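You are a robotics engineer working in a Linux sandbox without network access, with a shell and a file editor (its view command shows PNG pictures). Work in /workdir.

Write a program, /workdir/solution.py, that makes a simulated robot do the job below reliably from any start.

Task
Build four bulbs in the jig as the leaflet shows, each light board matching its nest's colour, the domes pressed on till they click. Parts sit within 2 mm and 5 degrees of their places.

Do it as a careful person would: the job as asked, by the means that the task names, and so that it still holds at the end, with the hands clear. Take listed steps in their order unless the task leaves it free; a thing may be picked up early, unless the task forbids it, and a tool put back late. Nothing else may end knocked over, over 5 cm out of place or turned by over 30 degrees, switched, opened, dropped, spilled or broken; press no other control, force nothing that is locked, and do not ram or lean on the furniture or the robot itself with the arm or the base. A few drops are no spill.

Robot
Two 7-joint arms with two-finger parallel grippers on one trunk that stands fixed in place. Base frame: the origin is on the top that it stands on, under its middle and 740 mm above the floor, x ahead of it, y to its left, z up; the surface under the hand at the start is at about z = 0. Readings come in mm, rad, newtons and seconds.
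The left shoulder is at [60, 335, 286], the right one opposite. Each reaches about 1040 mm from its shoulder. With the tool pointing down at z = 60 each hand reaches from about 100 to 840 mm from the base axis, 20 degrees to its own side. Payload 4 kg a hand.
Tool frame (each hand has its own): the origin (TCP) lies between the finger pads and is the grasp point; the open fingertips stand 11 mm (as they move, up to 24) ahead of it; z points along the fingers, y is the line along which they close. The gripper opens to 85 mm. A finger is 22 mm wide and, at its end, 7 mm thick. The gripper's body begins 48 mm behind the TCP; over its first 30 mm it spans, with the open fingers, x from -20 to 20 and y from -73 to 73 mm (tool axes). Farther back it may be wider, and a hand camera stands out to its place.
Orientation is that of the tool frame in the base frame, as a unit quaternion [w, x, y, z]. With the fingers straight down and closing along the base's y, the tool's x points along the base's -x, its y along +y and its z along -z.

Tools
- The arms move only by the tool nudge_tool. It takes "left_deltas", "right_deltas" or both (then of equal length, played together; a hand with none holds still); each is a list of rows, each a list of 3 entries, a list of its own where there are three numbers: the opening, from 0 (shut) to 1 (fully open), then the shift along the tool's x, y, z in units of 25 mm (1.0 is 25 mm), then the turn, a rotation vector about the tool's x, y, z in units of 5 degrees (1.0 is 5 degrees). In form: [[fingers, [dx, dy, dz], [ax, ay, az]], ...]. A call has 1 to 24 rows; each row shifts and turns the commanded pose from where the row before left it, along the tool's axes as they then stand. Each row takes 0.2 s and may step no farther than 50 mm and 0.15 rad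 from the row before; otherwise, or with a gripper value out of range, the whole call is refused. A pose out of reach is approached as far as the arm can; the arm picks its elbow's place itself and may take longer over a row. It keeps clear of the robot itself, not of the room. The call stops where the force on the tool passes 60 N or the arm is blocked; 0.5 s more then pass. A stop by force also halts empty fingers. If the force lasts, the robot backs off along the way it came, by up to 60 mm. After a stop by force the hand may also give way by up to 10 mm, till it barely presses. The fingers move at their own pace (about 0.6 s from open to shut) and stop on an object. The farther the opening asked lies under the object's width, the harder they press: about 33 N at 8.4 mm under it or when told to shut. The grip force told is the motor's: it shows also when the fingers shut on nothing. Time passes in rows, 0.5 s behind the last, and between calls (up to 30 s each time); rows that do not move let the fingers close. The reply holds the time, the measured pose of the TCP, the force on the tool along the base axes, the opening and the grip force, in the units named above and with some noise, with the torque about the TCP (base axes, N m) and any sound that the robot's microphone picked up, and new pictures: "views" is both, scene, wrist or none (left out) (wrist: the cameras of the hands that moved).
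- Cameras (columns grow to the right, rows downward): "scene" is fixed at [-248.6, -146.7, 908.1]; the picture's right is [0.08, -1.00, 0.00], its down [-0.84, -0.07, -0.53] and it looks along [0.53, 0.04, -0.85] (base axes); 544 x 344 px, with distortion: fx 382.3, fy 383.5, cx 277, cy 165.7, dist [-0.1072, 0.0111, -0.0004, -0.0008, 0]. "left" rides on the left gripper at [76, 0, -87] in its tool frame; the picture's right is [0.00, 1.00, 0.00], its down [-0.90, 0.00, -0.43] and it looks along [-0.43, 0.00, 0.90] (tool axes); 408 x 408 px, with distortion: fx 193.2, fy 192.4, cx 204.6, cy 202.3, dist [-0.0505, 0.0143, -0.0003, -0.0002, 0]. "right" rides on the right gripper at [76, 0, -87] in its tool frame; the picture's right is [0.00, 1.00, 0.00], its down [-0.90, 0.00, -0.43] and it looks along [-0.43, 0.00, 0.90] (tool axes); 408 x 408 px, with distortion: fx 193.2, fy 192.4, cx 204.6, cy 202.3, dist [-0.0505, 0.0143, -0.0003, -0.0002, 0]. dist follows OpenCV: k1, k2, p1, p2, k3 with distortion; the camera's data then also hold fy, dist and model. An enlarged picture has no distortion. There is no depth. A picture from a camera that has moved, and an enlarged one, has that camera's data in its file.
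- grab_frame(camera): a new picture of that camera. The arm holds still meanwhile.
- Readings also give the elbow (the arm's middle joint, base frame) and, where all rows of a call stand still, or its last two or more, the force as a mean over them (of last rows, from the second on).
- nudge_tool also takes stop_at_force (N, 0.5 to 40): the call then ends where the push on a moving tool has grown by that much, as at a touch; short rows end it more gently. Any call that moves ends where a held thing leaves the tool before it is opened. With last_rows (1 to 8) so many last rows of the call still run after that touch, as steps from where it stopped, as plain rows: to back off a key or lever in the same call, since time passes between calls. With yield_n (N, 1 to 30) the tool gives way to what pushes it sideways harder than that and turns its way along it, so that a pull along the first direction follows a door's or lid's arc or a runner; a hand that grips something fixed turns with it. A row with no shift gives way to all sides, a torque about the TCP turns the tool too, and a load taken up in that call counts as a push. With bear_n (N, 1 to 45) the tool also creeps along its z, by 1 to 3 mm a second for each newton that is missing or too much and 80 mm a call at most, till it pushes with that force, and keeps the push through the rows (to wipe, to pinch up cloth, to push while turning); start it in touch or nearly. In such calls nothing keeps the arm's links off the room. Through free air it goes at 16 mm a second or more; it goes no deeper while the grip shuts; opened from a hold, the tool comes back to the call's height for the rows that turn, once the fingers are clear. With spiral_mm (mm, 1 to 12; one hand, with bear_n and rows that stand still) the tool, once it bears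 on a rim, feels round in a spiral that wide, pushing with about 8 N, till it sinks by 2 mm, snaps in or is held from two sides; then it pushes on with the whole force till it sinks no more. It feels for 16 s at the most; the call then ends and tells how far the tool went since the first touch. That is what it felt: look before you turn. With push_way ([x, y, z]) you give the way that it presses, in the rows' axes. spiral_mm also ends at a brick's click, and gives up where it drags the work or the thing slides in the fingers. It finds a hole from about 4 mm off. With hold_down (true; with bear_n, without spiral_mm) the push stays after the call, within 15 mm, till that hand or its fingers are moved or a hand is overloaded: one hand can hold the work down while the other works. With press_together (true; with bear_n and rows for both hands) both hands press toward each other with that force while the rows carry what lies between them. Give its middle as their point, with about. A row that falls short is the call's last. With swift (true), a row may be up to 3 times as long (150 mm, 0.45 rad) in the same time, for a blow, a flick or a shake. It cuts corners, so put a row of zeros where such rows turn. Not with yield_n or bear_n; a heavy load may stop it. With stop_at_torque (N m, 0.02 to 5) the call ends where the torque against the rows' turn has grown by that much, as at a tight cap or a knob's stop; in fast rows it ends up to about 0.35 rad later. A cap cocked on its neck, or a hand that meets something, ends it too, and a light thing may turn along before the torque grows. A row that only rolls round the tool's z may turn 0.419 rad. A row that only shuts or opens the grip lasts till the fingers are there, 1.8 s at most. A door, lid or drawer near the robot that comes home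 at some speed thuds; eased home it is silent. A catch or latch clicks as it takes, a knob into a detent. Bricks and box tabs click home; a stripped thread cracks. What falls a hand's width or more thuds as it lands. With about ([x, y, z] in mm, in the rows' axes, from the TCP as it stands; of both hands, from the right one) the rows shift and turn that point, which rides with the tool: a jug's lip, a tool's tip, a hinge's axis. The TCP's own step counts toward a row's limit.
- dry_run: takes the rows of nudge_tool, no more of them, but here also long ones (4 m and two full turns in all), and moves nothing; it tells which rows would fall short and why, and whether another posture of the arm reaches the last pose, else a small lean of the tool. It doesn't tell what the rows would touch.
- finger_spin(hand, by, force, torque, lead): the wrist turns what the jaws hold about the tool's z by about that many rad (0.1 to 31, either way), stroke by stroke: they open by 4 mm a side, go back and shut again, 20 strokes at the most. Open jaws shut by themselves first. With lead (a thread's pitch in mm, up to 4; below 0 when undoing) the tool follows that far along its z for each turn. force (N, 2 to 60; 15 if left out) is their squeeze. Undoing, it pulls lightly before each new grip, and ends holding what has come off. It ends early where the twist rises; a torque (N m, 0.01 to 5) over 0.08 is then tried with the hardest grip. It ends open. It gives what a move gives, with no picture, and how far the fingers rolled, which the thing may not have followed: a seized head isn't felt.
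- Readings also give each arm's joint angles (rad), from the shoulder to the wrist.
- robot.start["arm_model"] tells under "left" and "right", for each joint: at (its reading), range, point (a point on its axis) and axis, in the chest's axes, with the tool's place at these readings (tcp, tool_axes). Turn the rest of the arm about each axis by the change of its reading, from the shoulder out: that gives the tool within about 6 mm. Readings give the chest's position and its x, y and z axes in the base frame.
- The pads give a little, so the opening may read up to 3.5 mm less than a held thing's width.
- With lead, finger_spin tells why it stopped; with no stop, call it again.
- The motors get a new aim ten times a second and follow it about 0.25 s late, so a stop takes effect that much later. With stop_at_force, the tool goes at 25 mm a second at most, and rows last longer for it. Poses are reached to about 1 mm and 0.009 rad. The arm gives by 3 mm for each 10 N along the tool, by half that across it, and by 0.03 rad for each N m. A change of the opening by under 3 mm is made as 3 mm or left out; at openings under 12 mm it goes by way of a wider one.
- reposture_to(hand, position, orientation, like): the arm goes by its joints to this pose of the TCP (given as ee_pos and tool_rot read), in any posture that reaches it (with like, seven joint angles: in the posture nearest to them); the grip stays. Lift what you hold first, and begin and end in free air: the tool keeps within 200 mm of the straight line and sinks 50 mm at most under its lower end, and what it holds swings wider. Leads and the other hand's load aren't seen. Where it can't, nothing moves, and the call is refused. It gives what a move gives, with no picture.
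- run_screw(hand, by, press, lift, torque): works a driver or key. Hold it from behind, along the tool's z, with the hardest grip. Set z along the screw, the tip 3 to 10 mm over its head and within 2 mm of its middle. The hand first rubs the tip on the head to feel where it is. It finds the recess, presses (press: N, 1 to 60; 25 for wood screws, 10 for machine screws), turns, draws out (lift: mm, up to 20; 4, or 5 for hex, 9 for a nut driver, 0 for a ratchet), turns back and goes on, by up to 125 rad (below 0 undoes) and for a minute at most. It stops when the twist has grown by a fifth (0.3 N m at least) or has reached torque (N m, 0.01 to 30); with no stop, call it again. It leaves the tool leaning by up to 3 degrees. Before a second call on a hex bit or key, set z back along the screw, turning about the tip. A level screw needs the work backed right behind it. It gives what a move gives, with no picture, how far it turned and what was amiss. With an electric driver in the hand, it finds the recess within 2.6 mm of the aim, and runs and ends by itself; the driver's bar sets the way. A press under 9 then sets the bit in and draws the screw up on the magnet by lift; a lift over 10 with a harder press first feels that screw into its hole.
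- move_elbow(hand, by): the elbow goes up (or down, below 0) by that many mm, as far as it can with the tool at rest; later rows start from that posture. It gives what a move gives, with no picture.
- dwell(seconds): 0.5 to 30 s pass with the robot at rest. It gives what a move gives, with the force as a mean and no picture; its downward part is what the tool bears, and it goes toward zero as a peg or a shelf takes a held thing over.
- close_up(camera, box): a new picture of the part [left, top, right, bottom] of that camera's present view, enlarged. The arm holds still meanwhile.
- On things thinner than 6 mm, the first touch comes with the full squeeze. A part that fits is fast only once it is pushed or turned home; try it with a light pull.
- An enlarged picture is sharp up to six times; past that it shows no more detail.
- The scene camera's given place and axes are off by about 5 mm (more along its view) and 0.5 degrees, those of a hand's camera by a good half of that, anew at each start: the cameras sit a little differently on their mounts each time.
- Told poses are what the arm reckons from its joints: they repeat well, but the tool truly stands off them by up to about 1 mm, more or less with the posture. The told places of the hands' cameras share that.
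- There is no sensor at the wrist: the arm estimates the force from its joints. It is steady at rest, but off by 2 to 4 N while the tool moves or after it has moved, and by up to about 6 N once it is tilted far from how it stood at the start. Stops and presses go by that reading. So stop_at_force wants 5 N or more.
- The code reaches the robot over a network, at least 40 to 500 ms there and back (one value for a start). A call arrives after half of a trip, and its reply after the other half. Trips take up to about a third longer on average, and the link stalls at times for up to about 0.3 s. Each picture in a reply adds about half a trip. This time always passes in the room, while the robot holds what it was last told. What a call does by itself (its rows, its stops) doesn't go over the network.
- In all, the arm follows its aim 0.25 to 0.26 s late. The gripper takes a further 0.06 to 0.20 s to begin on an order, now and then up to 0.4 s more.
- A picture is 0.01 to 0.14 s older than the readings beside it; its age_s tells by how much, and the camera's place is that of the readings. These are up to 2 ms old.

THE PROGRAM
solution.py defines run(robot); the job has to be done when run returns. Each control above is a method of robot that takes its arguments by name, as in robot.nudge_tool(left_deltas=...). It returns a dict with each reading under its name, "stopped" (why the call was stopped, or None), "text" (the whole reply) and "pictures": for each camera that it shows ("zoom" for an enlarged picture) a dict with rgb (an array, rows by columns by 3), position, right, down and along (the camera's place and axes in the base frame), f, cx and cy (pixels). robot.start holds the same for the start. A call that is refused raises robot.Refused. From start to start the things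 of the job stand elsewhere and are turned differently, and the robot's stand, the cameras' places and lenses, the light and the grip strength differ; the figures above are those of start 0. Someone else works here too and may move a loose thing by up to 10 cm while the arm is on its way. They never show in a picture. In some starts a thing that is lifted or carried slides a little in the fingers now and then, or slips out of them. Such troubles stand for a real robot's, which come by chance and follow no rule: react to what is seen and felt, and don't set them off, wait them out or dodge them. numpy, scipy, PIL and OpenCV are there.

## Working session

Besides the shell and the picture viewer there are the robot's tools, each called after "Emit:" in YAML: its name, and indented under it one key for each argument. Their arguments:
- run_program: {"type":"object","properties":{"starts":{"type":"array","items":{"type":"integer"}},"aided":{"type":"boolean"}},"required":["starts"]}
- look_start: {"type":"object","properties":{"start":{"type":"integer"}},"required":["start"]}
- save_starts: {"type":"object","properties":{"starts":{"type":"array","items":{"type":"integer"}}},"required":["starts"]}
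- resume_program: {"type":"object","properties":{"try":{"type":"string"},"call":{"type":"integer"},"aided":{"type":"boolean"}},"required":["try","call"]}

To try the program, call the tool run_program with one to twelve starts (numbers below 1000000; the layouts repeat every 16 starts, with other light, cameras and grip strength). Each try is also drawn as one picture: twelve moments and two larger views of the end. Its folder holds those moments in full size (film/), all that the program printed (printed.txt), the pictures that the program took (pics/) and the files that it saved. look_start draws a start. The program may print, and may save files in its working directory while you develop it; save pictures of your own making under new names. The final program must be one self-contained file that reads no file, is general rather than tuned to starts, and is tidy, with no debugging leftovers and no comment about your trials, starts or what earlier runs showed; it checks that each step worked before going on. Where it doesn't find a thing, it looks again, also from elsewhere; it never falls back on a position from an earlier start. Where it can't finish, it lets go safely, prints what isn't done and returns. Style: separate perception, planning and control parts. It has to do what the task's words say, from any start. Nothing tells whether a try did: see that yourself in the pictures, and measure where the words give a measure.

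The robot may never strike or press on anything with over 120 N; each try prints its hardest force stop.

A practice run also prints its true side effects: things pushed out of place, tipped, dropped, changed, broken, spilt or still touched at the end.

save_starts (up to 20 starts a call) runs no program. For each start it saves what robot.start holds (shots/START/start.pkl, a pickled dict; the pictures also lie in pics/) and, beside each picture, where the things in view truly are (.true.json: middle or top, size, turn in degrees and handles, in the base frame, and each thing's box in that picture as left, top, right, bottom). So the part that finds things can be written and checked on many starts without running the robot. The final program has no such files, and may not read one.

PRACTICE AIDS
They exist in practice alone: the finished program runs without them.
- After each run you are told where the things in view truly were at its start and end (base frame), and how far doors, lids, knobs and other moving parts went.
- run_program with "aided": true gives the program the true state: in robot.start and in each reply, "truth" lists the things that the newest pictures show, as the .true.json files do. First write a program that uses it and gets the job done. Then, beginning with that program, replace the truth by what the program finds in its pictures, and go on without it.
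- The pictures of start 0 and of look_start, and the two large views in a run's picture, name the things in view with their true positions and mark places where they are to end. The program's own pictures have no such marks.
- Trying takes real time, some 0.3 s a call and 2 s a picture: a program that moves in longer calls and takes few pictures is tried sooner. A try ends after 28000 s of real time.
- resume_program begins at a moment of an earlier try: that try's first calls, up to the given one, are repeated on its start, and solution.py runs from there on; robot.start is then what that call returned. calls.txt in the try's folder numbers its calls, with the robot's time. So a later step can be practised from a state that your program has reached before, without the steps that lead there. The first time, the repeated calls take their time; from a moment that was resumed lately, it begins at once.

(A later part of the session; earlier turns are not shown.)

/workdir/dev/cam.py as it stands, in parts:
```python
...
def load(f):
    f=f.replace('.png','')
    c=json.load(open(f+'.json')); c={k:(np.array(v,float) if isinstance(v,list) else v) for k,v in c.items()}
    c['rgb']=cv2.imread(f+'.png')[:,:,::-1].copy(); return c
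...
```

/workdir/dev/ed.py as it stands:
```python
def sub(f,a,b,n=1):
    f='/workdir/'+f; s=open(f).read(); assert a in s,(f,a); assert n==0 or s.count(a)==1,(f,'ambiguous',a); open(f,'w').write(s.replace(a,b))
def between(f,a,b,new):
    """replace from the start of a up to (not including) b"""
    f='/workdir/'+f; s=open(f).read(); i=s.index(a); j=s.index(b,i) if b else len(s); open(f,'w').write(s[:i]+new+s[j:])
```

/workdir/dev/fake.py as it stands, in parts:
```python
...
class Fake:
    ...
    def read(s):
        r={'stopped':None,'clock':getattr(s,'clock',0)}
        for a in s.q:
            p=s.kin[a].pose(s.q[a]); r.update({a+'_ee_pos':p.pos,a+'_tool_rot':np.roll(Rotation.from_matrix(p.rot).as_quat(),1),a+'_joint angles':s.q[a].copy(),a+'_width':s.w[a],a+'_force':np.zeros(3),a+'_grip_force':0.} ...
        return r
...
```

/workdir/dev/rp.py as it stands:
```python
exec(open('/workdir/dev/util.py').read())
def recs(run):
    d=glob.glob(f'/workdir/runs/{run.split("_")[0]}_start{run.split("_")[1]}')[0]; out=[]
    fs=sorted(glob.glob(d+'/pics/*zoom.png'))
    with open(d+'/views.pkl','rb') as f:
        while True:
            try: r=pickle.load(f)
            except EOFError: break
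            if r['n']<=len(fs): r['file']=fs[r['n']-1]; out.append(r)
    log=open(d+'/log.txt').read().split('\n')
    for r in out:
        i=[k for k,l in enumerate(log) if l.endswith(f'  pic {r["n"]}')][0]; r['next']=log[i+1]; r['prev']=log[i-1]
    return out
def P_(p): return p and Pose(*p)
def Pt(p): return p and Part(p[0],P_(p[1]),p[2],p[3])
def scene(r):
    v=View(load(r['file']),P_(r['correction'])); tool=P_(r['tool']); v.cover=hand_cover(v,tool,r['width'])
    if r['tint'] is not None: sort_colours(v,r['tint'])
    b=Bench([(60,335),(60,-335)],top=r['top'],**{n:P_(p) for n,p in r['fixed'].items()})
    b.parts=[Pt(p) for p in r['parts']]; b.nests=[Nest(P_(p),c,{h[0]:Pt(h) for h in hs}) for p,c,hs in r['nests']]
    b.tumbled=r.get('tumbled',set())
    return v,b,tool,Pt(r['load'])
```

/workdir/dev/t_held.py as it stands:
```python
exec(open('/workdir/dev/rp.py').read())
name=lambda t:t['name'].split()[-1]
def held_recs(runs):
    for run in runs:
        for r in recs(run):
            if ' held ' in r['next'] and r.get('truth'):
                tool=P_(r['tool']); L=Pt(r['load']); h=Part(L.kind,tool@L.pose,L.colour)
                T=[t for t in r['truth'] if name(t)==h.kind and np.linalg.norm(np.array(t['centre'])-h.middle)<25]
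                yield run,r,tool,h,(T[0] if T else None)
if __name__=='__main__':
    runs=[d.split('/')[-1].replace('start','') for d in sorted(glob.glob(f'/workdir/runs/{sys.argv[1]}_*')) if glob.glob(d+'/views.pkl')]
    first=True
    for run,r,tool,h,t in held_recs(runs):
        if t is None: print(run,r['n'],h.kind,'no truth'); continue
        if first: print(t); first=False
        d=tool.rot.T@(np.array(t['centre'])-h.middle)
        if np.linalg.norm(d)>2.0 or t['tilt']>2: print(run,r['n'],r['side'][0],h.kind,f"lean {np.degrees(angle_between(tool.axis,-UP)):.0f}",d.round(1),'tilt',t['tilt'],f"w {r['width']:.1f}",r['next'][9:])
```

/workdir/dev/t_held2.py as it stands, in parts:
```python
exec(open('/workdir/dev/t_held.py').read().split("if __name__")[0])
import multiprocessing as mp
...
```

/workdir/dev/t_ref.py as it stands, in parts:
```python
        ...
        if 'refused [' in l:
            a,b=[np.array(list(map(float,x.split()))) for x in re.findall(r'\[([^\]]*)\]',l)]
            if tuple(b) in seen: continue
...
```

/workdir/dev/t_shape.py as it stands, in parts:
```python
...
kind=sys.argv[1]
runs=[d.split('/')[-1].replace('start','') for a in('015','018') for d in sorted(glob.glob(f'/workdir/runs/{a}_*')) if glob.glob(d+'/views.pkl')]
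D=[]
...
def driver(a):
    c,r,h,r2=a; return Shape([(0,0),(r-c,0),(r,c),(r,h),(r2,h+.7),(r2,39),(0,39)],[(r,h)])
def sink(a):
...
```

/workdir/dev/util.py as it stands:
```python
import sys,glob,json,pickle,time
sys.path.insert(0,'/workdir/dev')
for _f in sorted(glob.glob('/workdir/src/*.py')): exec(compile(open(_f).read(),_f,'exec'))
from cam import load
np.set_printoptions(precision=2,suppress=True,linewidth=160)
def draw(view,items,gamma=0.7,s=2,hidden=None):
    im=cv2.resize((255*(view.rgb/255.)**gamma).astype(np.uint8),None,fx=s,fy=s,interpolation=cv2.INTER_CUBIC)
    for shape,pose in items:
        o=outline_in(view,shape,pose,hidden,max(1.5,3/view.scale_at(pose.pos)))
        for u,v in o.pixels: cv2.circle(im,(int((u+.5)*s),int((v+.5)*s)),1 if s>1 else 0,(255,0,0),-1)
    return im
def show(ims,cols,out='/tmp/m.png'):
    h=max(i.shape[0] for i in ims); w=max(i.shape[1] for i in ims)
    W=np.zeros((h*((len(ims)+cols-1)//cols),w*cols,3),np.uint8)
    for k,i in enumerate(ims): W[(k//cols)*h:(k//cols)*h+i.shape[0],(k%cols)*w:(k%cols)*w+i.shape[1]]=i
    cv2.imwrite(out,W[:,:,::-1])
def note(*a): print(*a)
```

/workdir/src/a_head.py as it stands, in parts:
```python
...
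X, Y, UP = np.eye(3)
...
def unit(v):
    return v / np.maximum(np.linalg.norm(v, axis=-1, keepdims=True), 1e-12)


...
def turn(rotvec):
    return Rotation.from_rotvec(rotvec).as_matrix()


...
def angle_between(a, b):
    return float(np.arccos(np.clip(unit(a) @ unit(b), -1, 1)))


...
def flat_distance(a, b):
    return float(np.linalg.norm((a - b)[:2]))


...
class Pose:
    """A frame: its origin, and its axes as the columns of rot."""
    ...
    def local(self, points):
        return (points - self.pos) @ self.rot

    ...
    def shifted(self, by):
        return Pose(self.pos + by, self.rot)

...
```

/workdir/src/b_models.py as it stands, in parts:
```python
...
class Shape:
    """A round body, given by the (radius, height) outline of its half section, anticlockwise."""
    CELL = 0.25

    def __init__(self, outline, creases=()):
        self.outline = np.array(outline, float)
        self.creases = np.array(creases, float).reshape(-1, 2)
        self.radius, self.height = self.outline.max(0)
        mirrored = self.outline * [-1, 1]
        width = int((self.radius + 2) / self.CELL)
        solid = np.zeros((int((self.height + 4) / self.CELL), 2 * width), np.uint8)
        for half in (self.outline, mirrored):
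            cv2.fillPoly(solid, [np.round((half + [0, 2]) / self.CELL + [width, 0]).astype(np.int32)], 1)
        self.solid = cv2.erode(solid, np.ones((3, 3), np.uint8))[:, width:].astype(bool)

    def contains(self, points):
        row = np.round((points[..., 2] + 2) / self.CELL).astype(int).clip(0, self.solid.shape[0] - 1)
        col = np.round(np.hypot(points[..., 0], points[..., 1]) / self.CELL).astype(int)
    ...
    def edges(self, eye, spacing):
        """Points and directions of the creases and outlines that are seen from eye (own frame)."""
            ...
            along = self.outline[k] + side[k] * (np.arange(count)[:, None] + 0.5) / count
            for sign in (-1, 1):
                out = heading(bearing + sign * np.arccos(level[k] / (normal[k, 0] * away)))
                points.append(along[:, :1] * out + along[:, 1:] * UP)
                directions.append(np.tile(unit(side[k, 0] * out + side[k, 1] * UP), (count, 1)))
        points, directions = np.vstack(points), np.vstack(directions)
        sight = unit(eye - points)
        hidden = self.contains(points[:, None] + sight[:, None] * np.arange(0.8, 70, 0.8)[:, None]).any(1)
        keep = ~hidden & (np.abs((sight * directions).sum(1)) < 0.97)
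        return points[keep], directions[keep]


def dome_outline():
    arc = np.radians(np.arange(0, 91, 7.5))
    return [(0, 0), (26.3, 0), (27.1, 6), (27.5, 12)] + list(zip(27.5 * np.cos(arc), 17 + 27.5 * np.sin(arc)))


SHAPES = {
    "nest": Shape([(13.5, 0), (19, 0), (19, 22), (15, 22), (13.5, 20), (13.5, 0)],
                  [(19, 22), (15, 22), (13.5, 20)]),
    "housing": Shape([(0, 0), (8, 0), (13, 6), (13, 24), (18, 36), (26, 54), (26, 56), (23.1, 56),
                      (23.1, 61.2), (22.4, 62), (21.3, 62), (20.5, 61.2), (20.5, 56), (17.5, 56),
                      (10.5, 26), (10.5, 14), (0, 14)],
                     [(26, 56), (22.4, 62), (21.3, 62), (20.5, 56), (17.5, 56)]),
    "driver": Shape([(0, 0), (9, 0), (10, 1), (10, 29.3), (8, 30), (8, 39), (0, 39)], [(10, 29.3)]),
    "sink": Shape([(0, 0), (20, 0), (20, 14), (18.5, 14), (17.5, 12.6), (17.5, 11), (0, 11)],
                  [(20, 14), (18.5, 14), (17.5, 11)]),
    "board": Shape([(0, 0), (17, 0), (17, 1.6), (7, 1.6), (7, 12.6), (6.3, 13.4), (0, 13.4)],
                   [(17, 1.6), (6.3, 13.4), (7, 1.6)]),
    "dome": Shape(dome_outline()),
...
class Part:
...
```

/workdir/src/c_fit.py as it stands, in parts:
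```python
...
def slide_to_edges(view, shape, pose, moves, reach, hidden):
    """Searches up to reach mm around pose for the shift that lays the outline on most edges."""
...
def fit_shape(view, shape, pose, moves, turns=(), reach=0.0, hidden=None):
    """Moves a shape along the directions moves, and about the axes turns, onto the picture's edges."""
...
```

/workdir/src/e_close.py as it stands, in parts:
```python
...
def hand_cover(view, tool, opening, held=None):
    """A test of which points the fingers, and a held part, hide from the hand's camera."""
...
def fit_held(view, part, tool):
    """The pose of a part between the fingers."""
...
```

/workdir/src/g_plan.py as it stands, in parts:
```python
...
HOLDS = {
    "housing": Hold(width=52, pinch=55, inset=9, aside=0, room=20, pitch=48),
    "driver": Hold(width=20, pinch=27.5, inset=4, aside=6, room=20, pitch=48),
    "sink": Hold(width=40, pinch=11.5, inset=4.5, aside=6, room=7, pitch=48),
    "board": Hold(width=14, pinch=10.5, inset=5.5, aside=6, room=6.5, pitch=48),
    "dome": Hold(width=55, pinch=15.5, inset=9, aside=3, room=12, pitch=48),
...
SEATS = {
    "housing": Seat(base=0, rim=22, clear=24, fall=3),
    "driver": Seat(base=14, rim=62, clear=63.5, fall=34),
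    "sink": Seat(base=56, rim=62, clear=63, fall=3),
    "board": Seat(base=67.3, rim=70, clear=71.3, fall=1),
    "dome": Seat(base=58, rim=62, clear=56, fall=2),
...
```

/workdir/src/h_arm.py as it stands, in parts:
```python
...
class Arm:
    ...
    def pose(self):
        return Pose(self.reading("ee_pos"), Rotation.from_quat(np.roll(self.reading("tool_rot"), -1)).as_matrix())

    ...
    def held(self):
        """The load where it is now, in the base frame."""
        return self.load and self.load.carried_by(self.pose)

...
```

View /tmp/m.png

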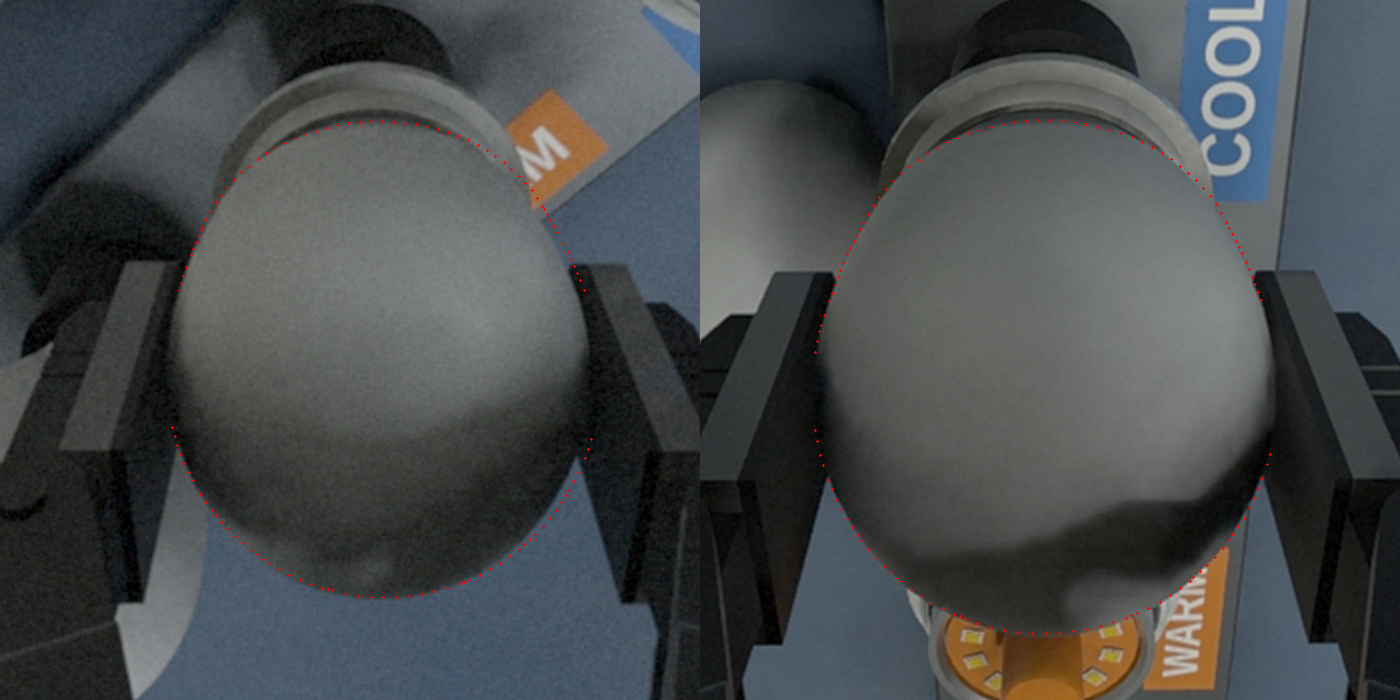

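```bash
cd /workdir && python3 - <<'EOF'
exec(open('dev/ed.py').read())
sub('src/b_models.py','''    """A round body, given by the (radius, height) outline of its half section, anticlockwise."""
    CELL = 0.25

    def __init__(self, outline, creases=()):
        self.outline = np.array(outline, float)
''','''    """A round body, given by the (radius, height) outline of its half section, anticlockwise.

    Above the height round_to the outline only bounds the body, and gives no edges.
    """
    CELL = 0.25

    def __init__(self, outline, creases=(), round_to=np.inf):
        self.outline, self.round_to = np.array(outline, float), round_to
''')
sub('src/b_models.py',"keep = ~hidden & (np.abs((sight * directions).sum(1)) < 0.97)","keep = ~hidden & (np.abs((sight * directions).sum(1)) < 0.97) & (points[:, 2] <= self.round_to)")
sub('src/b_models.py',"[(0, 0), (26.3, 0), (27.1, 6), (27.5, 12)] + list(zip(27.5 * np.cos(arc), 17 + 27.5 * np.sin(arc)))","[(0, 0), (26.5, 0), (27.2, 8.3)] + list(zip(27.5 * np.cos(arc), 16.6 + 27.9 * np.sin(arc)))")
sub('src/b_models.py','''Shape([(0, 0), (17, 0), (17, 1.6), (7, 1.6), (7, 12.6), (6.3, 13.4), (0, 13.4)],
                   [(17, 1.6), (6.3, 13.4), (7, 1.6)])''','''Shape([(0, 0), (16.9, 0), (16.9, 1.4), (6.9, 1.4), (6.9, 12.2), (6.2, 12.9), (0, 12.9)],
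                   [(16.9, 1.4), (6.2, 12.9), (6.9, 1.4)])''')
sub('src/b_models.py',"(0, 39)], [(10, 29.3)])","(0, 39)], [(10, 29.3)], round_to=29.5)")
sub('dev/t_shape.py',"(0,39)],[(r,h)])","(0,39)],[(r,h)],h+.1)")
EOF
for k in driver sink board; do OMP_NUM_THREADS=1 python3 dev/t_shape.py $k; done 2>&1 | grep -v '^$\|user\|sys'
```

```text
45 start 0.5277930485919003 0.5277930485919003
0.6 [ 2.2 10.  29.3  8.6] 0.6148708707685123
0.3 [ 2.2 10.  29.3  8.6] 0.6148708707685123
0.3 [ 2.2 10.  29.3  8.6] 0.6148708707685123
0.15 [ 2.2   9.85 29.3   8.6 ] 0.6308815923015498
42 start 0.7741729528582888 0.7741729528582888
0.6 [20.  14.  18.5 17.5 11. ] 0.7741729528582888
0.3 [20.  13.7 18.5 17.5 11. ] 0.7805225388864653
0.3 [20.  13.7 18.5 17.5 11. ] 0.7805225388864653
0.15 [20.   13.7  18.65 17.5  11.  ] 0.8179316724229945
41 start 0.5402882280306762 0.6634346456963458
0.6 [17.   0.4  6.4 13.4  0.7] 0.5818061964176188
0.3 [17.   0.4  6.4 13.4  0.7] 0.5818061964176188
0.3 [17.   0.4  6.4 13.4  0.7] 0.5818061964176188
0.15 [17.    0.4   6.55 13.1   0.4 ] 0.6254243501556633
```

```bash
cd /workdir && python3 - <<'EOF'
exec(open('dev/ed.py').read())
sub('src/b_models.py','''Shape([(0, 0), (9, 0), (10, 1), (10, 29.3), (8, 30), (8, 39), (0, 39)], [(10, 29.3)], round_to=29.5)''','''Shape([(0, 0), (7.7, 0), (9.9, 2.2), (9.9, 29.3), (8.6, 30), (8.6, 39), (0, 39)], [(9.9, 29.3)], 29.5)''')
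sub('src/b_models.py','''Shape([(0, 0), (20, 0), (20, 14), (18.5, 14), (17.5, 12.6), (17.5, 11), (0, 11)],
                  [(20, 14), (18.5, 14), (17.5, 11)])''','''Shape([(0, 0), (20, 0), (20, 13.7), (18.6, 13.7), (17.5, 12.3), (17.5, 11), (0, 11)],
                  [(20, 13.7), (18.6, 13.7), (17.5, 11)])''')
EOF
time OMP_NUM_THREADS=1 python3 dev/t_held2.py 015 018
```

```text
housing 63 A [-0.7   0.46 -0.    0.    0.55] [1.51 0.68 0.68 0.   0.13] 
     B [-1.14  0.46  0.03 -0.01  0.62] [1.29 0.63 1.68 1.16 0.09] depth [-1.08 -0.44  0.03  0.42  4.49]
     015_32 19 r 0 [-3.31 -0.12  0.01  0.    0.43] [-2.42 -0.19 -0.82  0.41  0.53] None
     015_32 22 r 0 [-2.61  0.43  0.    0.    0.38] [-1.93  0.52 -0.8  -0.04  0.58] None
     015_32 26 r 48 [-0.2   3.49 -0.09  0.    0.18] [-3.98  4.02  6.45 -6.12  0.27] None
     015_33 18 r 0 [-2.82  1.13 -0.    0.    0.54] [-2.31  1.12 -0.39  0.49  0.56] None
     015_33 21 r 24 [-2.36  0.55  1.04  0.    0.55] [-1.76  0.68  0.25 -0.07  0.6 ] None
     015_33 25 r 36 [-0.55 -1.   -0.41  0.    0.28] [-4.81 -0.74  3.    5.62  0.37] None
     015_36 23 r 0 [-3.16 -0.23 -0.    0.    0.41] [-2.57 -0.2  -0.72 -0.1   0.54] None
     015_37 19 r 0 [-2.93  0.47 -0.    0.    0.61] [-2.99  0.47  0.09  0.02  0.6 ] None
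     015_40 19 r 12 [-2.5   0.63  0.54  0.    0.72] [-2.4   0.64  0.33 -0.11  0.75] None
     015_40 25 r 12 [-3.12  0.65  0.67  0.    0.72] [-3.29  0.65  0.82 -0.15  0.74] None
     015_41 22 r 48 [1.57 0.   0.73 0.   0.23] [-1.35  0.56  4.05  1.34  0.63] None
     015_43 19 l 36 [ 6.8 -0.5 -5.1  0.   0.2] [-0.18  0.07  2.44 -1.57  0.88] None
     015_43 22 r 24 [-1.5  -0.63  0.66  0.    0.41] [-2.7  -0.36  2.05  0.11  0.7 ] None
     015_45 19 r 0 [-1.61  1.28  0.    0.    0.23] [ 2.4   0.14 -5.89 -0.06  0.63] None
     015_45 22 r 0 [-2.92  2.23  0.01  0.    0.25] [ 2.11  0.6  -6.3  -0.45  0.65] None
driver 58 A [ 0.02  0.12 -0.    0.    0.75] [0.56 0.48 0.12 0.   0.07] 
     B [-0.91  0.12  1.65  0.47  0.79] [1.18 0.46 1.76 1.35 0.05] depth [-1.47  0.6   1.89  2.99  5.2 ]
sink 55 A [-0.52  0.15 -0.    0.    0.82] [0.66 0.37 0.1  0.   0.1 ] 
     B [-0.59  0.18  0.02 -0.29  0.85] [0.54 0.37 0.63 0.21 0.06] depth [-0.8  -0.3   0.03  0.29  0.69]
     015_32 49 r 0 [-0.48 -0.14  0.    0.    0.59] [-0.12 -0.14 -0.51 -0.57  0.85] None
     018_41 47 r 12 [-3.3   0.15  0.7   0.    0.45] [-1.25  0.26 -3.8  -0.78  0.77] [-1.   0.3 -4.4]
     018_64 46 r 0 [-1.79  0.57 -0.    0.    0.53] [-1.01  0.59 -1.13 -0.13  0.89] [ 0.1 -0.  -1. ]
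board 52 A [-0.21  0.05  0.    0.    0.66] [0.67 0.5  0.04 0.   0.09] 
     B [-0.52  0.06  0.55 -0.19  0.68] [0.54 0.49 0.57 0.49 0.07] depth [-0.05  0.33  0.62  0.82  1.47]
     018_66 52 r 0 [ 2.37 -0.06  0.01  0.    0.43] [ 0.06 -0.21  3.36 -0.58  0.71] [0.1 0.6 2.2]
dome 52 A [-0.67  0.21 -0.    0.    0.53] [0.62 0.61 0.08 0.   0.08] 
     B [-1.61 -0.    0.85  0.65  0.59] [1.21 0.45 1.18 3.72 0.06] depth [-0.7   0.22  1.27  2.06  3.95]
     015_36 76 r 0 [ 0.77  0.28 -0.    0.    0.27] [-1.7   0.21  1.34 -0.22  0.56] None
real	0m36.790s
user	1m10.376s
sys	0m0.484s
```

```bash
cd /workdir && cat > /tmp/t.py <<'EOF'
exec(open('/workdir/dev/rp.py').read())
D=pickle.load(open('/tmp/held.pkl','rb')); ims=[]
low=sorted([x for x in D if x[3]=='housing'],key=lambda x:x[6][4])[:4]+sorted([x for x in D if x[3]=='dome'],key=lambda x:x[6][4])[:2]+sorted([x for x in D if x[3]=='dome'],key=lambda x:-abs(x[6][3]))[:2]
for x in low:
    r=[y for y in recs(x[0]) if y['n']==x[1]][0]; v,b,tool,L=scene(r); h=Part(L.kind,tool@L.pose); B=x[6]; print(x[0],x[1],np.array(B))
    rot=turn(np.radians(B[3])*tool.rot[:,1]); p=Pose(h.middle+tool.rot@B[:3]+rot@(h.pose.pos-h.middle),rot@h.pose.rot)
    ims.append(draw(v,[(SHAPES[h.kind],p)],s=1,hidden=v.cover))
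show(ims,4)
EOF
OMP_NUM_THREADS=1 python3 /tmp/t.py
```

```text
015_32 26 [-3.98  4.02  6.45 -6.12  0.27]
015_33 25 [-4.81 -0.74  3.    5.62  0.37]
018_69 18 [1.33 0.29 0.27 0.69 0.43]
015_47 19 [-0.18 -0.14  0.24 -0.06  0.46]
015_36 67 [-2.04  0.24  0.86 -0.75  0.5 ]
018_64 70 [-1.35  0.77  1.13 -1.33  0.51]
015_40 67 [-5.21 -0.2   2.87 13.25  0.63]
015_32 76 [-4.68  0.22  2.21 11.1   0.52]
```

View /tmp/m.png

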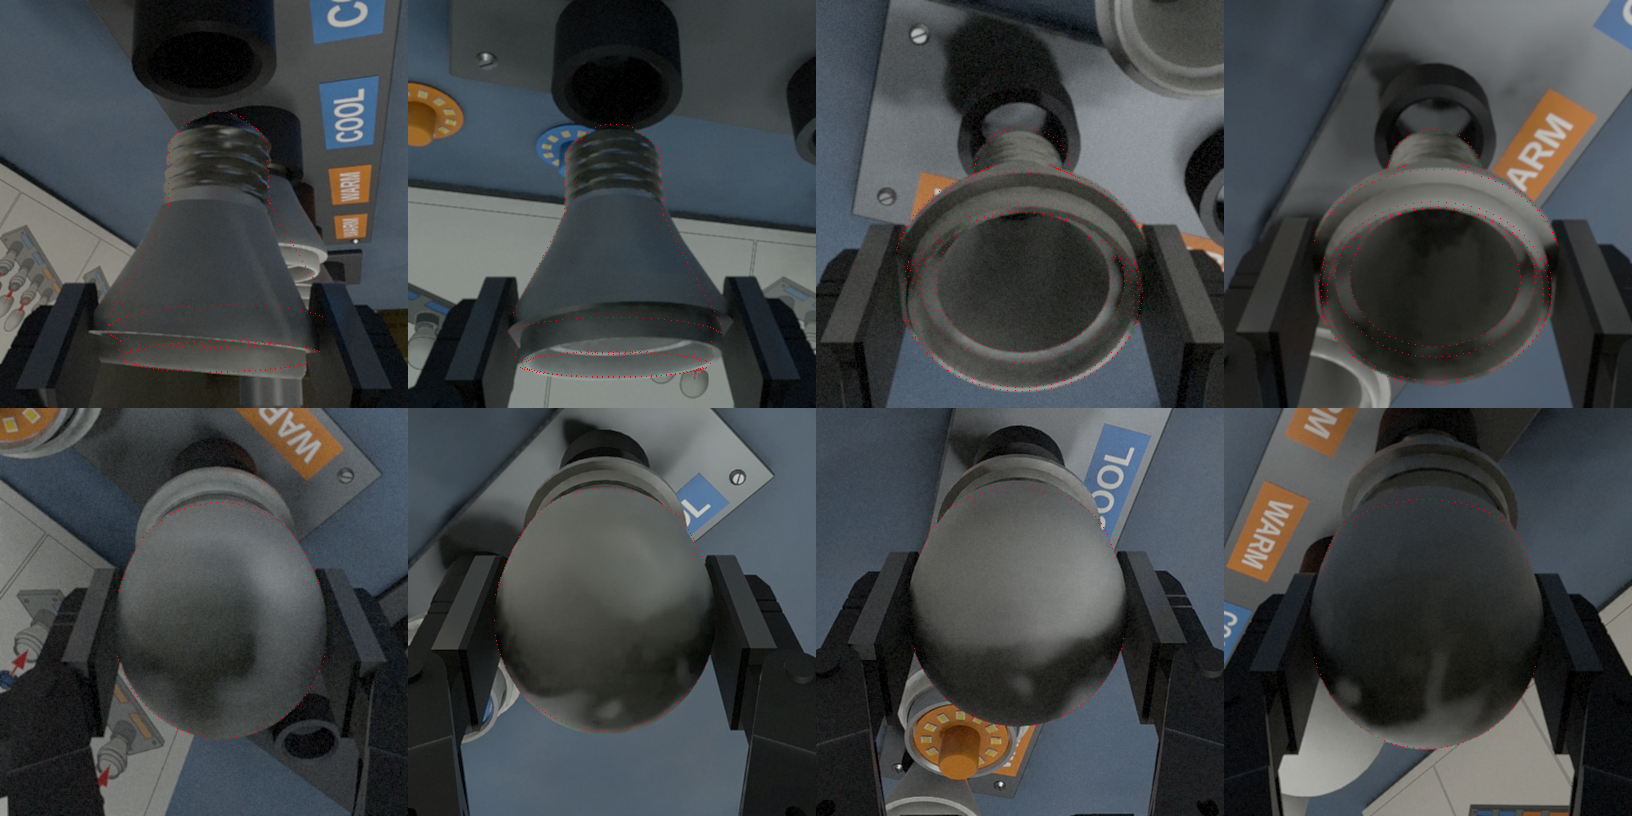

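```bash
cd /workdir && python3 - <<'EOF'
exec(open('dev/ed.py').read())
between('src/e_close.py','def fit_held(',None,'''def fit_held(view, part, tool):
    """The pose of a part between the fingers: at the height it was taken at, or else slid and turned in them."""
    shape, closing = SHAPES[part.kind], tool.rot[:, 1]
    sight = unit(part.middle - view.camera.pos)
    across = np.array([unit(np.cross(closing, sight)), closing])
    turns = np.array([closing, unit(np.cross(closing, part.pose.axis))])[:1 + (part.kind == "housing")]
    starts = []
    for depth, *angles in itertools.product((-6, -3, 0, 3, 6), *[(-0.2, -0.1, 0, 0.1, 0.2)] * len(turns)):
        rot = turn(angles @ turns)
        pose = Pose(part.middle + rot @ (part.pose.pos - part.middle) + depth * sight, rot @ part.pose.rot)
        starts.append(slide_to_edges(view, shape, pose, across, 7.0, view.cover))
    level = fit_shape(view, shape, part.pose, (X, Y), reach=3.0, hidden=view.cover)
    starts = [level.pose] + [pose for pose, _ in sorted(starts, key=lambda start: -start[1])[:6]]
    fits = [level] + [fit_shape(view, shape, pose, tool.rot.T, turns, hidden=view.cover) for pose in starts]

    def belief(fit):
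        slide = np.linalg.norm(Part(part.kind, fit.pose).middle - part.middle)
        return fit.support + 0.08 * (fit is level) - 0.012 * slide - 0.4 * angle_between(fit.pose.axis, part.pose.axis)

    best = max(fits, key=belief)
    note("  held", "level" if best is level else "FREE", f"{tool.rot.T @ (Part(part.kind, best.pose).middle - part.middle)} tilt {np.degrees(tool.rot.T @ np.cross(part.pose.axis, best.pose.axis))} sup {best.support:.2f} level {level.support:.2f}")
    return best.pose if best.support > 0.3 else part.pose


def fit_seat(view, nest, hidden):
    """The pose of the nest's housing, or of the empty nest."""
    kind = "housing" if nest.holds else "nest"
    pose = nest.holds[kind].pose if nest.holds else nest.pose
    fit = fit_shape(view, SHAPES[kind], pose, (X, Y), reach=3, hidden=hidden)
    note("  seat", fit.pose.pos - pose.pos, f"sup {fit.support:.2f} n {len(fit.found.points) if fit.found else 0}")
    return fit.pose if fit.support > 0.35 else pose


''')
EOF
cat > dev/t_held3.py <<'EOF'
exec(open('/workdir/dev/t_held.py').read().split("if __name__")[0])
import multiprocessing as mp
L_=[]
def note(*a): L_.append(' '.join(map(str,a)))
def one(run):
    out=[]; R=recs(run)
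    for r in R:
        if ' held ' not in r['next']: continue
        v,b,tool,L=scene(r); h=Part(L.kind,tool@L.pose); t=time.time(); p=Part(h.kind,fit_held(v,h,tool))
        T=[x for x in r.get('truth') or [] if name(x)==h.kind and np.linalg.norm(np.array(x['centre'])-h.middle)<25]
        out.append((run,r['n'],h.kind,L_[-1],time.time()-t,tool.rot.T@(np.array(T[0]['centre'])-p.middle) if T else None,T[0]['tilt'] if T else None))
    return out
if __name__=='__main__':
    runs=[d.split('/')[-1].replace('start','') for a in sys.argv[1:] for d in sorted(glob.glob(f'/workdir/runs/{a}_*')) if glob.glob(d+'/views.pkl')]
    with mp.Pool(2) as Q: D=sum(Q.map(one,runs),[])
    for k in HOLDS:
        d=[x for x in D if x[2]==k]; e=np.array([x[5] for x in d if x[5] is not None])
        print(k,len(d),'time',np.mean([x[4] for x in d]).round(2),'err',e.mean(0),e.std(0))
        for x in d:
            if 'FREE' in x[3] or float(x[3].split('sup')[1].split()[0])<.42: print('   ',x[0],x[1],x[3],x[5] if x[5] is None else x[5].round(1),x[6])
EOF
time OMP_NUM_THREADS=1 python3 dev/t_held3.py 015 018
```

```text
housing 64 time 1.66 err [ 0.53 -0.38 -0.37] [0.68 0.44 0.5 ]
    015_32 19   held FREE [-2.38  0.   -0.85] tilt [-0.44  0.39 -0.  ] sup 0.54 level 0.43 None None
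    015_32 22   held FREE [-1.94  0.34 -0.78] tilt [ 0.42 -0.03 -0.  ] sup 0.60 level 0.38 None None
    015_32 26   held FREE [-2.93  2.05  1.19] tilt [-3.35  1.11  3.72] sup 0.69 level 0.18 None None
    015_33 21   held FREE [-1.8   0.59  0.29] tilt [ 0.25 -0.12 -0.11] sup 0.65 level 0.55 None None
    015_33 25   held FREE [-3.16 -0.19  2.36] tilt [ 1.91  1.89 -1.39] sup 0.50 level 0.27 None None
    015_36 20   held FREE [-2.04 -0.47 -0.44] tilt [-0.11 -0.13  0.  ] sup 0.65 level 0.52 None None
    015_36 23   held FREE [-2.59 -0.27 -0.7 ] tilt [ 0.19 -0.13 -0.  ] sup 0.57 level 0.42 None None
    015_40 16   held FREE [-0.1   0.15  0.08] tilt [ 1.08  0.08 -0.  ] sup 0.70 level 0.58 None None
    015_41 19   held FREE [-1.54  0.84  0.57] tilt [0.36 0.11 0.  ] sup 0.70 level 0.53 None None
    015_41 22   held FREE [-1.11  0.6   3.76] tilt [-0.1   1.39  0.12] sup 0.66 level 0.31 None None
    015_41 25   held FREE [-1.85  0.84  0.43] tilt [-0.11  0.27 -0.  ] sup 0.69 level 0.57 None None
    015_43 19   held FREE [-0.19 -0.44  2.4 ] tilt [ 0.93 -1.64  0.68] sup 0.90 level 0.39 None None
    015_43 22   held FREE [-2.69 -0.44  2.04] tilt [ 0.19  0.1  -0.08] sup 0.70 level 0.41 None None
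    015_43 25   held FREE [ 0.11  0.74 -0.61] tilt [-0.27 -0.03  0.06] sup 0.72 level 0.56 None None
    015_45 19   held FREE [ 2.14 -0.17 -5.75] tilt [ 0.73 -0.3   0.  ] sup 0.69 level 0.23 None None
    015_45 22   held FREE [ 2.19  0.73 -6.34] tilt [-0.3  -0.33  0.  ] sup 0.65 level 0.24 None None
    015_47 22   held FREE [-1.12  0.56 -0.55] tilt [-0.24 -0.02  0.  ] sup 0.64 level 0.49 None None
    018_32 19   held FREE [-1.09  0.32 -0.54] tilt [ 0.35  0.09 -0.  ] sup 0.61 level 0.51 [ 0.9 -0.  -0.3] 0
    018_32 22   held FREE [-0.62 -0.22 -0.52] tilt [ 0.6  -0.34  0.  ] sup 0.67 level 0.55 [ 1.5  0.1 -0.5] 0
    018_41 16   held FREE [-0.43  0.9   0.59] tilt [-0.21 -0.09 -0.  ] sup 0.65 level 0.55 [ 0.6 -1.  -1. ] 0
    018_41 22   held FREE [-1.87  0.84  3.74] tilt [-0.14  0.02  0.15] sup 0.62 level 0.24 [ 2.2 -0.4 -2.1] 1
    018_41 23   held FREE [-2.96 -1.48  3.32] tilt [-0.01  1.31  0.02] sup 0.64 level 0.38 [ 0.5 -0.3 -0.8] 2
    018_64 26   held FREE [-1.14  0.43  1.82] tilt [-0.14  0.46  0.1 ] sup 0.69 level 0.45 [ 1.8  0.2 -0.3] 1
    018_66 25   held FREE [-0.74 -0.19  0.05] tilt [ 0.11 -0.5  -0.03] sup 0.75 level 0.60 [ 1.2 -0.3 -0.6] 0
    018_69 18   held FREE [ 0.17 -0.3   1.23] tilt [1.98 0.06 0.  ] sup 0.59 level 0.39 [ 0.2 -0.1  0.3] 2
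    018_71 19   held FREE [-1.57  0.63 -0.26] tilt [-0.43 -2.45  0.  ] sup 0.65 level 0.42 [ 0.2 -0.7 -0.7] 3
    018_71 25   held FREE [-0.17  0.55  0.59] tilt [-0.04 -0.05  0.  ] sup 0.69 level 0.55 [ 0.5 -0.6 -0.5] 0
    018_78 16   held FREE [-0.29 -0.13 -0.58] tilt [0.01 0.26 0.  ] sup 0.62 level 0.53 [ 0.8  0.3 -0. ] 0
    018_78 26   held FREE [-1.43  0.68  0.45] tilt [-0.56  0.76  0.4 ] sup 0.69 level 0.51 [-0.1 -0.5 -0.2] 1
driver 58 time 0.14 err [ 0.32 -0.18 -0.77] [0.6  0.54 0.46]
    015_32 35   held FREE [-0.02 -0.23 -1.3 ] tilt [-0.  -0.3  0. ] sup 0.77 level 0.67 None None
    015_32 40   held FREE [-1.8  -0.04  4.03] tilt [-0.    1.37 -0.01] sup 0.75 level 0.61 None None
    015_37 28   held FREE [-1.61  0.24  2.45] tilt [-0.    1.19 -0.  ] sup 0.82 level 0.70 None None
    015_40 31   held FREE [-2.8   0.99  5.34] tilt [-0.    1.62 -0.  ] sup 0.83 level 0.63 None None
    015_45 34   held FREE [-0.31  0.45  1.68] tilt [-0.    1.99 -0.  ] sup 0.79 level 0.67 None None
    018_66 28   held FREE [-0.93  0.62  2.12] tilt [0.  0.3 0. ] sup 0.82 level 0.68 [ 1.  -0.8 -2.3] 0
sink 55 time 0.29 err [ 0.62 -0.16 -0.18] [0.65 0.57 0.31]
    015_32 43   held FREE [ 0.   -0.13 -0.78] tilt [-0.   -0.44  0.  ] sup 0.85 level 0.61 None None
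    015_32 49   held FREE [-0.12 -0.14 -0.51] tilt [ 0.   -0.57 -0.  ] sup 0.86 level 0.59 None None
    015_36 49   held FREE [-0.2   0.58 -0.65] tilt [ 0.   -0.23  0.  ] sup 0.57 level 0.48 None None
    015_45 43   held FREE [-0.08 -0.58 -0.28] tilt [ 0.   -0.64 -0.  ] sup 0.78 level 0.69 None None
    015_45 49   held FREE [-0.7  -0.35  0.54] tilt [ 0.  -0.2 -0. ] sup 0.85 level 0.75 None None
    018_41 47   held FREE [-1.27  0.26 -3.8 ] tilt [-0.  -0.7 -0. ] sup 0.80 level 0.45 [ 0.3  0.  -0.6] 0
    018_64 46   held FREE [-1.01  0.59 -1.13] tilt [-0.   -0.13  0.  ] sup 0.89 level 0.54 [ 1.1 -0.6  0.1] 0
board 53 time 0.18 err [ 0.34 -0.19 -0.26] [0.53 0.65 0.42]
    015_40 58   held FREE [-0.31  0.06  0.99] tilt [-0.  -0.1 -0. ] sup 0.76 level 0.62 None None
    018_41 56   held FREE [ 0.36 -0.29  1.15] tilt [-0.    0.22  0.  ] sup 0.66 level 0.52 [ 0.4  0.4 -1.4] 1
    018_66 52   held FREE [ 0.06 -0.21  3.36] tilt [-0.   -0.58  0.  ] sup 0.71 level 0.43 [ 0.1  0.8 -1.2] 0
    018_66 53   held FREE [-2.62  0.78  2.86] tilt [-0.   -4.69  0.01] sup 0.66 level 0.39 [ 0.9  0.4 -0.7] 4
dome 54 time 0.22 err [ 1.96 -0.29 -0.1 ] [0.55 0.72 0.25]
    015_36 76   held FREE [-1.67  0.21  1.31] tilt [ 0.   -0.31 -0.  ] sup 0.56 level 0.26 None None
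    015_37 58   held FREE [-1.8   0.62  0.59] tilt [-0.    3.15  0.01] sup 0.73 level 0.59 None None
    015_37 61   held FREE [-0.39 -0.06 -0.84] tilt [-0.   -5.62 -0.02] sup 0.66 level 0.46 None None
    015_43 69   held FREE [-1.85 -0.43  0.37] tilt [ 0.    1.82 -0.01] sup 0.79 level 0.58 None None
    015_43 72   held FREE [-1.53 -0.23  1.31] tilt [-0.    0.52 -0.  ] sup 0.53 level 0.42 None None
    015_43 75   held FREE [-0.05 -0.06 -0.71] tilt [-0.   -4.77 -0.02] sup 0.58 level 0.40 None None
    015_45 67   held FREE [-0.98 -0.02  2.07] tilt [ 0.    0.63 -0.  ] sup 0.74 level 0.56 None None
    015_45 70   held FREE [-1.73  0.4   1.25] tilt [-0.   1.6 -0. ] sup 0.70 level 0.51 None None
    018_32 68   held FREE [-1.01 -0.27  0.53] tilt [-0.    0.12  0.  ] sup 0.58 level 0.46 None None
    018_32 71   held FREE [-1.01 -0.01  0.58] tilt [-0.   -1.37  0.  ] sup 0.59 level 0.43 None None
    018_41 71   held FREE [-0.8  -0.34  1.17] tilt [-0.   2.2 -0. ] sup 0.67 level 0.53 None None
    018_64 79   held FREE [-2.08 -0.11  1.58] tilt [-0.    0.97  0.  ] sup 0.67 level 0.47 None None
    018_64 80   held FREE [-1.02  0.47  1.2 ] tilt [-0.    2.09  0.  ] sup 0.60 level 0.48 None None
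    018_69 72   held FREE [ 1.26  0.22 -1.91] tilt [-0.   -1.19 -0.  ] sup 0.54 level 0.42 None None
    018_78 71   held FREE [-1.79  1.38 -0.37] tilt [-0. -0. -0.] sup 0.68 level 0.59 None None
    018_78 74   held FREE [-2.33  0.93  1.23] tilt [0.   0.76 0.  ] sup 0.69 level 0.59 None None
real	1m21.175s
user	2m35.907s
sys	0m0.510s
```

```bash
cd /workdir && cat > /tmp/t.py <<'EOF'
exec(open('/workdir/dev/rp.py').read())
import re
runs=[d.split('/')[-1].replace('start','') for d in sorted(glob.glob(f'/workdir/runs/018_*')) if glob.glob(d+'/views.pkl')]
S={}
for run in runs:
    R=recs(run); log=open(glob.glob(f'/workdir/runs/018_start{run[4:]}')[0]+'/log.txt').read().split('\n')
    for r in R:
        if ' held ' in r['next']:
            i=log.index(r['next']); l=log[i+2]; tool=P_(r['tool']); k=r['load'][0]
            a,f=[np.array(list(map(float,x.split()))) for x in re.findall(r'\[([^\]]*)\]',l)]
            S.setdefault(k,[]).append([*(tool.rot.T@a),*(tool.rot.T@f),'True' in l])
            if k=='dome':
                T=[t for t in r['truth'] if 'dome' in t['name'] and flat_distance(np.array(t['centre']),tool.pos)<20]
                print(run,r['n'],r['side'][0],'end',(tool.rot.T@a).round(1),'F',(tool.rot.T@f).round(1),'True' in l,[(tool.local(np.array(t['centre'])).round(1),t['tilt']) for t in T],(Pt(r['load']).middle).round(1) if T else '')
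for k in S: print(k,np.mean(S[k],0),np.std(S[k],0))
EOF
OMP_NUM_THREADS=1 python3 /tmp/t.py
```

```text
018_32 65 r end [ 0.7  0.5 -1.3] F [-2.3 -1.4 -3.3] False [] 
018_32 68 r end [ 0.9 -0.2 -2. ] F [-2.7 -1.  -7. ] False [] 
018_32 71 r end [ 0.1 -0.8 -2.7] F [ 0.6 -2.9 -6.8] False [] 
018_32 74 r end [ 0.3 -0.8 -2.3] F [ 0.9  0.2 -1.8] True [] 
018_41 65 r end [-0.9  0.2 -2.2] F [ 1.2 -1.1 -2. ] True [] 
018_41 68 r end [-0.3  0.5 -1.9] F [ 0.3 -0.4 -6.4] False [] 
018_41 71 r end [ 0.7 -0.3 -2.8] F [-0.   0.7 -5.9] False [] 
018_41 74 r end [-1.4 -1.7 -2.2] F [ 0.3 -1.  -6.9] False [] 
018_64 70 r end [ 0.6 -0.2  0.4] F [ 1.5  0.9 -2.4] False [] 
018_64 73 r end [-0.2 -0.1  0.5] F [ 0.1  0.6 -3. ] False [] 
018_64 76 r end [ 0.5 -0.2  0.5] F [ 0.3 -0.7 -2. ] False [] 
018_64 79 r end [ 0.3 -0.2 -2.7] F [ 0.6 -0.2 -2.3] True [] 
018_64 80 r end [ 0.1  0.1 -2.4] F [ 1.7 -0.3 -9.2] False [] 
018_66 65 r end [-0.1  1.5 -0.9] F [ 0.   0.1 -2.7] False [] 
018_66 68 r end [ 0.1 -0.8 -2.7] F [ 2.  -2.6 -6.9] False [] 
018_66 71 r end [ 0.4  0.8 -1.3] F [ 0.8  0.1 -3.2] False [] 
018_66 74 r end [-0.2  1.9 -2.1] F [ 0.9  1.9 -5. ] False [] 
018_69 66 r end [ 0.7  0.7 -0.2] F [-1.6 -0.8 -0.8] False [] 
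018_69 69 r end [-0.8  0.4 -1.8] F [ 0.8  0.5 -1.7] True [(array([2. , 0.3, 4.3]), 1)] [-0.1 -0.   4.1]
018_69 72 r end [ 0.3  0.1 -1.6] F [-0.6  0.9 -6.3] False [] 
018_69 75 r end [-0.   0.4 -1.3] F [ 0.8 -0.1 -3.5] False [] 
018_71 64 r end [ 0.7  0.3 -2.5] F [-1.2  2.3 -4.3] False [] 
018_71 67 r end [ 0.5  0.6 -3.5] F [-0.7  1.9 -0.4] True [] 
018_71 68 r end [ 0.5  0.7 -2.5] F [-1.4  0.7 -0.3] True [] 
018_71 71 r end [ 1.  -0.3 -2.9] F [-2.7  3.1 -7.2] False [] 
018_71 74 r end [ 0.1 -0.1 -1.5] F [-1.5  2.5 -4.1] False [(array([-0.2, -0.3,  3.9]), 0)] [-0.3 -0.   4.3]
018_78 65 r end [ 0.4  0.  -0.2] F [-0.1  1.3 -2.6] False [] 
018_78 68 r end [0.4 0.2 0.7] F [-0.7  0.5 -1.1] False [] 
018_78 71 r end [ 0.7  0.2 -1.9] F [-0.9  1.6 -4.4] False [] 
018_78 74 r end [ 1.3 -0.3 -2.1] F [-0.8 -0.6 -0.7] True [] 
housing [-0.13  0.04 -0.56 -0.61  0.31 -2.23  0.07] [1.46 0.5  2.03 1.16 1.1  1.75 0.25]
driver [ 0.13 -0.07  0.64 -0.05 -0.   -0.74  0.  ] [0.44 0.43 0.44 0.7  0.99 1.13 0.  ]
sink [ 0.06  0.13  0.18 -0.5  -0.13 -1.94  0.  ] [0.39 0.41 0.27 0.85 0.76 1.39 0.  ]
board [-0.01  0.12  0.22  0.02  0.45 -1.5   0.03] [0.47 0.54 0.96 0.76 0.87 2.16 0.18]
dome [ 0.24  0.11 -1.65 -0.15  0.22 -3.81  0.23] [0.56 0.68 1.12 1.23 1.38 2.39 0.42]
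```

```bash
cd /workdir && cat > dev/t_placed.py <<'EOF'
exec(open('/workdir/dev/rp.py').read())
import multiprocessing as mp
STEPS_=list(HOLDS)
def note(*a): pass
def one(run):
    out=[]; R=recs(run)
    for r in R:
        if ' placed ' not in r['next']: continue
        v,b,tool,L=scene(r); kind=R[r['n']-2]['load'][0]
        nest=min([n for n in b.nests if kind in n.holds],key=lambda n:flat_distance(n.pose.pos,tool.pos))
        def test(kind,part):
            f=fit_shape(v,SHAPES[kind],part.pose,(X,Y),reach=3,hidden=v.cover); g=fit_shape(v,SHAPES[kind],f.pose,(X,Y,UP),(X,Y),hidden=v.cover)
            uk='nest' if kind=='housing' else 'housing'; up=nest.pose if kind=='housing' else nest.holds['housing'].pose
            u=fit_shape(v,SHAPES[uk],up,(X,Y),reach=3,hidden=hand_cover(v,tool,r['width'],Part(kind,f.pose)))
            return [f.support,flat_distance(f.pose.pos,part.pose.pos),u.support,flat_distance(f.pose.pos,u.pose.pos),g.support,g.pose.pos[2]-f.pose.pos[2],np.degrees(angle_between(g.pose.axis,UP))]
        out.append((run,r['n'],kind,test(kind,nest.holds[kind])))
        if kind!='dome':
            k2=STEPS_[STEPS_.index(kind)+1]; out.append((run,r['n'],'no '+k2,test(k2,Part(k2,nest.holds['housing'].pose.shifted(SEATS[k2].base*UP)))))
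    return out
if __name__=='__main__':
    runs=[d.split('/')[-1].replace('start','') for a in sys.argv[1:] for d in sorted(glob.glob(f'/workdir/runs/{a}_*')) if glob.glob(d+'/views.pkl')]
    with mp.Pool(2) as Q: D=sum(Q.map(one,runs),[])
    print('sup off usup rel gsup dz tilt')
    for k in sorted({x[2] for x in D}):
        d=[x for x in D if x[2]==k]; A=np.array([x[3] for x in d])
        print(k,len(d)); print('  min',A.min(0),'\n  p5 ',np.percentile(A,5,0),'\n  med',np.median(A,0),'\n  p95',np.percentile(A,95,0),'\n  max',A.max(0))
        if not k.startswith('no'):
            for i in set([A[:,0].argmin(),A[:,3].argmax(),A[:,6].argmax()]): print('     ',d[i][0],d[i][1],A[i])
EOF
time OMP_NUM_THREADS=1 python3 dev/t_placed.py 015 018
```

```text
sup off usup rel gsup dz tilt
board 52
  min [ 0.45  0.04  0.3   0.09  0.5  -1.53  0.07] 
  p5  [ 0.53  0.11  0.32  0.19  0.54 -1.36  0.15] 
  med [ 0.71  0.53  0.45  0.6   0.72 -0.34  0.59] 
  p95 [0.82 1.16 0.54 1.37 0.83 1.78 2.96] 
  max [0.85 1.51 0.57 1.44 0.86 2.24 3.99]
      015_37 53 [ 0.65  0.53  0.41  1.44  0.65 -0.37  0.44]
      015_36 59 [0.45 0.21 0.32 0.8  0.54 1.95 3.99]
dome 52
  min [ 0.56  0.03  0.    0.1   0.64 -0.54  0.18] 
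  p5  [ 0.61  0.08  0.    0.15  0.72 -0.17  0.83] 
  med [0.76 0.75 0.   0.52 0.81 0.23 2.57] 
  p95 [0.84 2.12 0.82 1.08 0.9  1.13 7.19] 
  max [0.86 2.49 1.   3.88 0.92 1.38 8.29]
      018_78 66 [0.56 0.58 0.   1.18 0.67 0.19 4.2 ]
      015_37 62 [0.78 0.96 0.18 3.88 0.88 0.2  2.69]
      018_66 66 [0.78 2.1  0.   0.14 0.76 0.02 8.29]
driver 58
  min [ 0.19  0.05  0.52  0.07  0.2  -3.34  0.03] 
  p5  [ 0.26  0.15  0.58  0.15  0.28 -1.61  0.28] 
  med [0.52 1.02 0.71 0.51 0.54 0.26 1.33] 
  p95 [0.65 3.22 0.79 2.9  0.69 3.24 3.  ] 
  max [0.67 4.17 0.8  3.79 0.75 4.6  3.5 ]
      018_32 36 [0.44 4.17 0.67 3.79 0.52 0.92 0.93]
      018_69 40 [ 0.34  2.63  0.68  2.88  0.46 -3.34  3.5 ]
      015_40 35 [0.19 3.25 0.74 2.84 0.2  0.75 2.11]
housing 63
  min [ 0.3   0.01  0.    0.07  0.43 -0.89  0.03] 
  p5  [ 0.57  0.08  0.37  0.14  0.6  -0.66  0.07] 
  med [0.67 0.46 0.77 0.45 0.71 0.02 0.33] 
  p95 [0.78 2.18 0.95 1.04 0.79 0.68 1.33] 
  max [0.91 3.01 0.97 3.85 0.91 0.75 2.78]
      015_32 27 [0.3  2.59 0.74 0.78 0.43 0.59 2.22]
      015_33 26 [0.39 2.18 0.71 1.3  0.71 0.61 2.78]
      018_71 17 [ 0.71  0.2   0.08  3.85  0.75 -0.17  0.24]
no board 55
  min [ 0.19  0.1   0.3   0.14  0.26 -1.25  0.64] 
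  p5  [0.25 0.31 0.32 0.25 0.31 2.18 1.71] 
  med [0.35 0.9  0.46 1.02 0.51 4.19 2.97] 
  p95 [0.42 2.11 0.52 1.35 0.56 5.44 3.47] 
  max [0.48 3.2  0.53 3.68 0.57 5.67 3.62]
no dome 52
  min [  0.16   0.09   0.     0.05   0.23 -13.42   0.63] 
  p5  [ 0.17  0.19  0.    0.12  0.25 -9.23  0.97] 
  med [ 0.25  0.84  0.    0.86  0.34 -3.59  4.27] 
  p95 [0.35 1.88 0.66 2.21 0.42 0.34 9.44] 
  max [ 0.37  2.57  0.78  3.23  0.46  1.97 10.88]
no driver 63
  min [ 0.05  0.66  0.3   0.38  0.11 -3.9   0.08] 
  p5  [ 0.1   1.7   0.57  1.23  0.12 -2.07  0.36] 
  med [0.19 3.31 0.67 3.13 0.23 0.03 1.72] 
  p95 [0.29 4.59 0.79 4.61 0.34 1.81 3.93] 
  max [0.51 5.38 0.91 4.76 0.69 2.29 5.61]
no sink 58
  min [ 0.18  0.86  0.39  1.11  0.18 -2.77  0.03] 
  p5  [ 0.27  2.32  0.46  2.26  0.28 -1.01  0.07] 
  med [0.37 3.58 0.6  3.95 0.43 0.49 1.21] 
  p95 [0.51 4.33 0.73 5.47 0.52 2.65 3.82] 
  max [0.54 5.79 0.73 7.87 0.55 2.94 5.06]
sink 55
  min [ 0.33  0.04  0.42  0.15  0.36 -0.13  0.02] 
  p5  [ 0.63  0.1   0.44  0.19  0.68 -0.07  0.1 ] 
  med [0.83 0.39 0.6  0.43 0.84 0.27 0.22] 
  p95 [0.93 0.91 0.7  0.83 0.93 0.96 0.49] 
  max [0.93 4.86 0.72 5.61 0.94 1.16 3.28]
      018_41 48 [0.33 4.86 0.57 5.61 0.36 1.16 3.28]
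real	0m29.145s
user	0m54.859s
sys	0m1.076s
```

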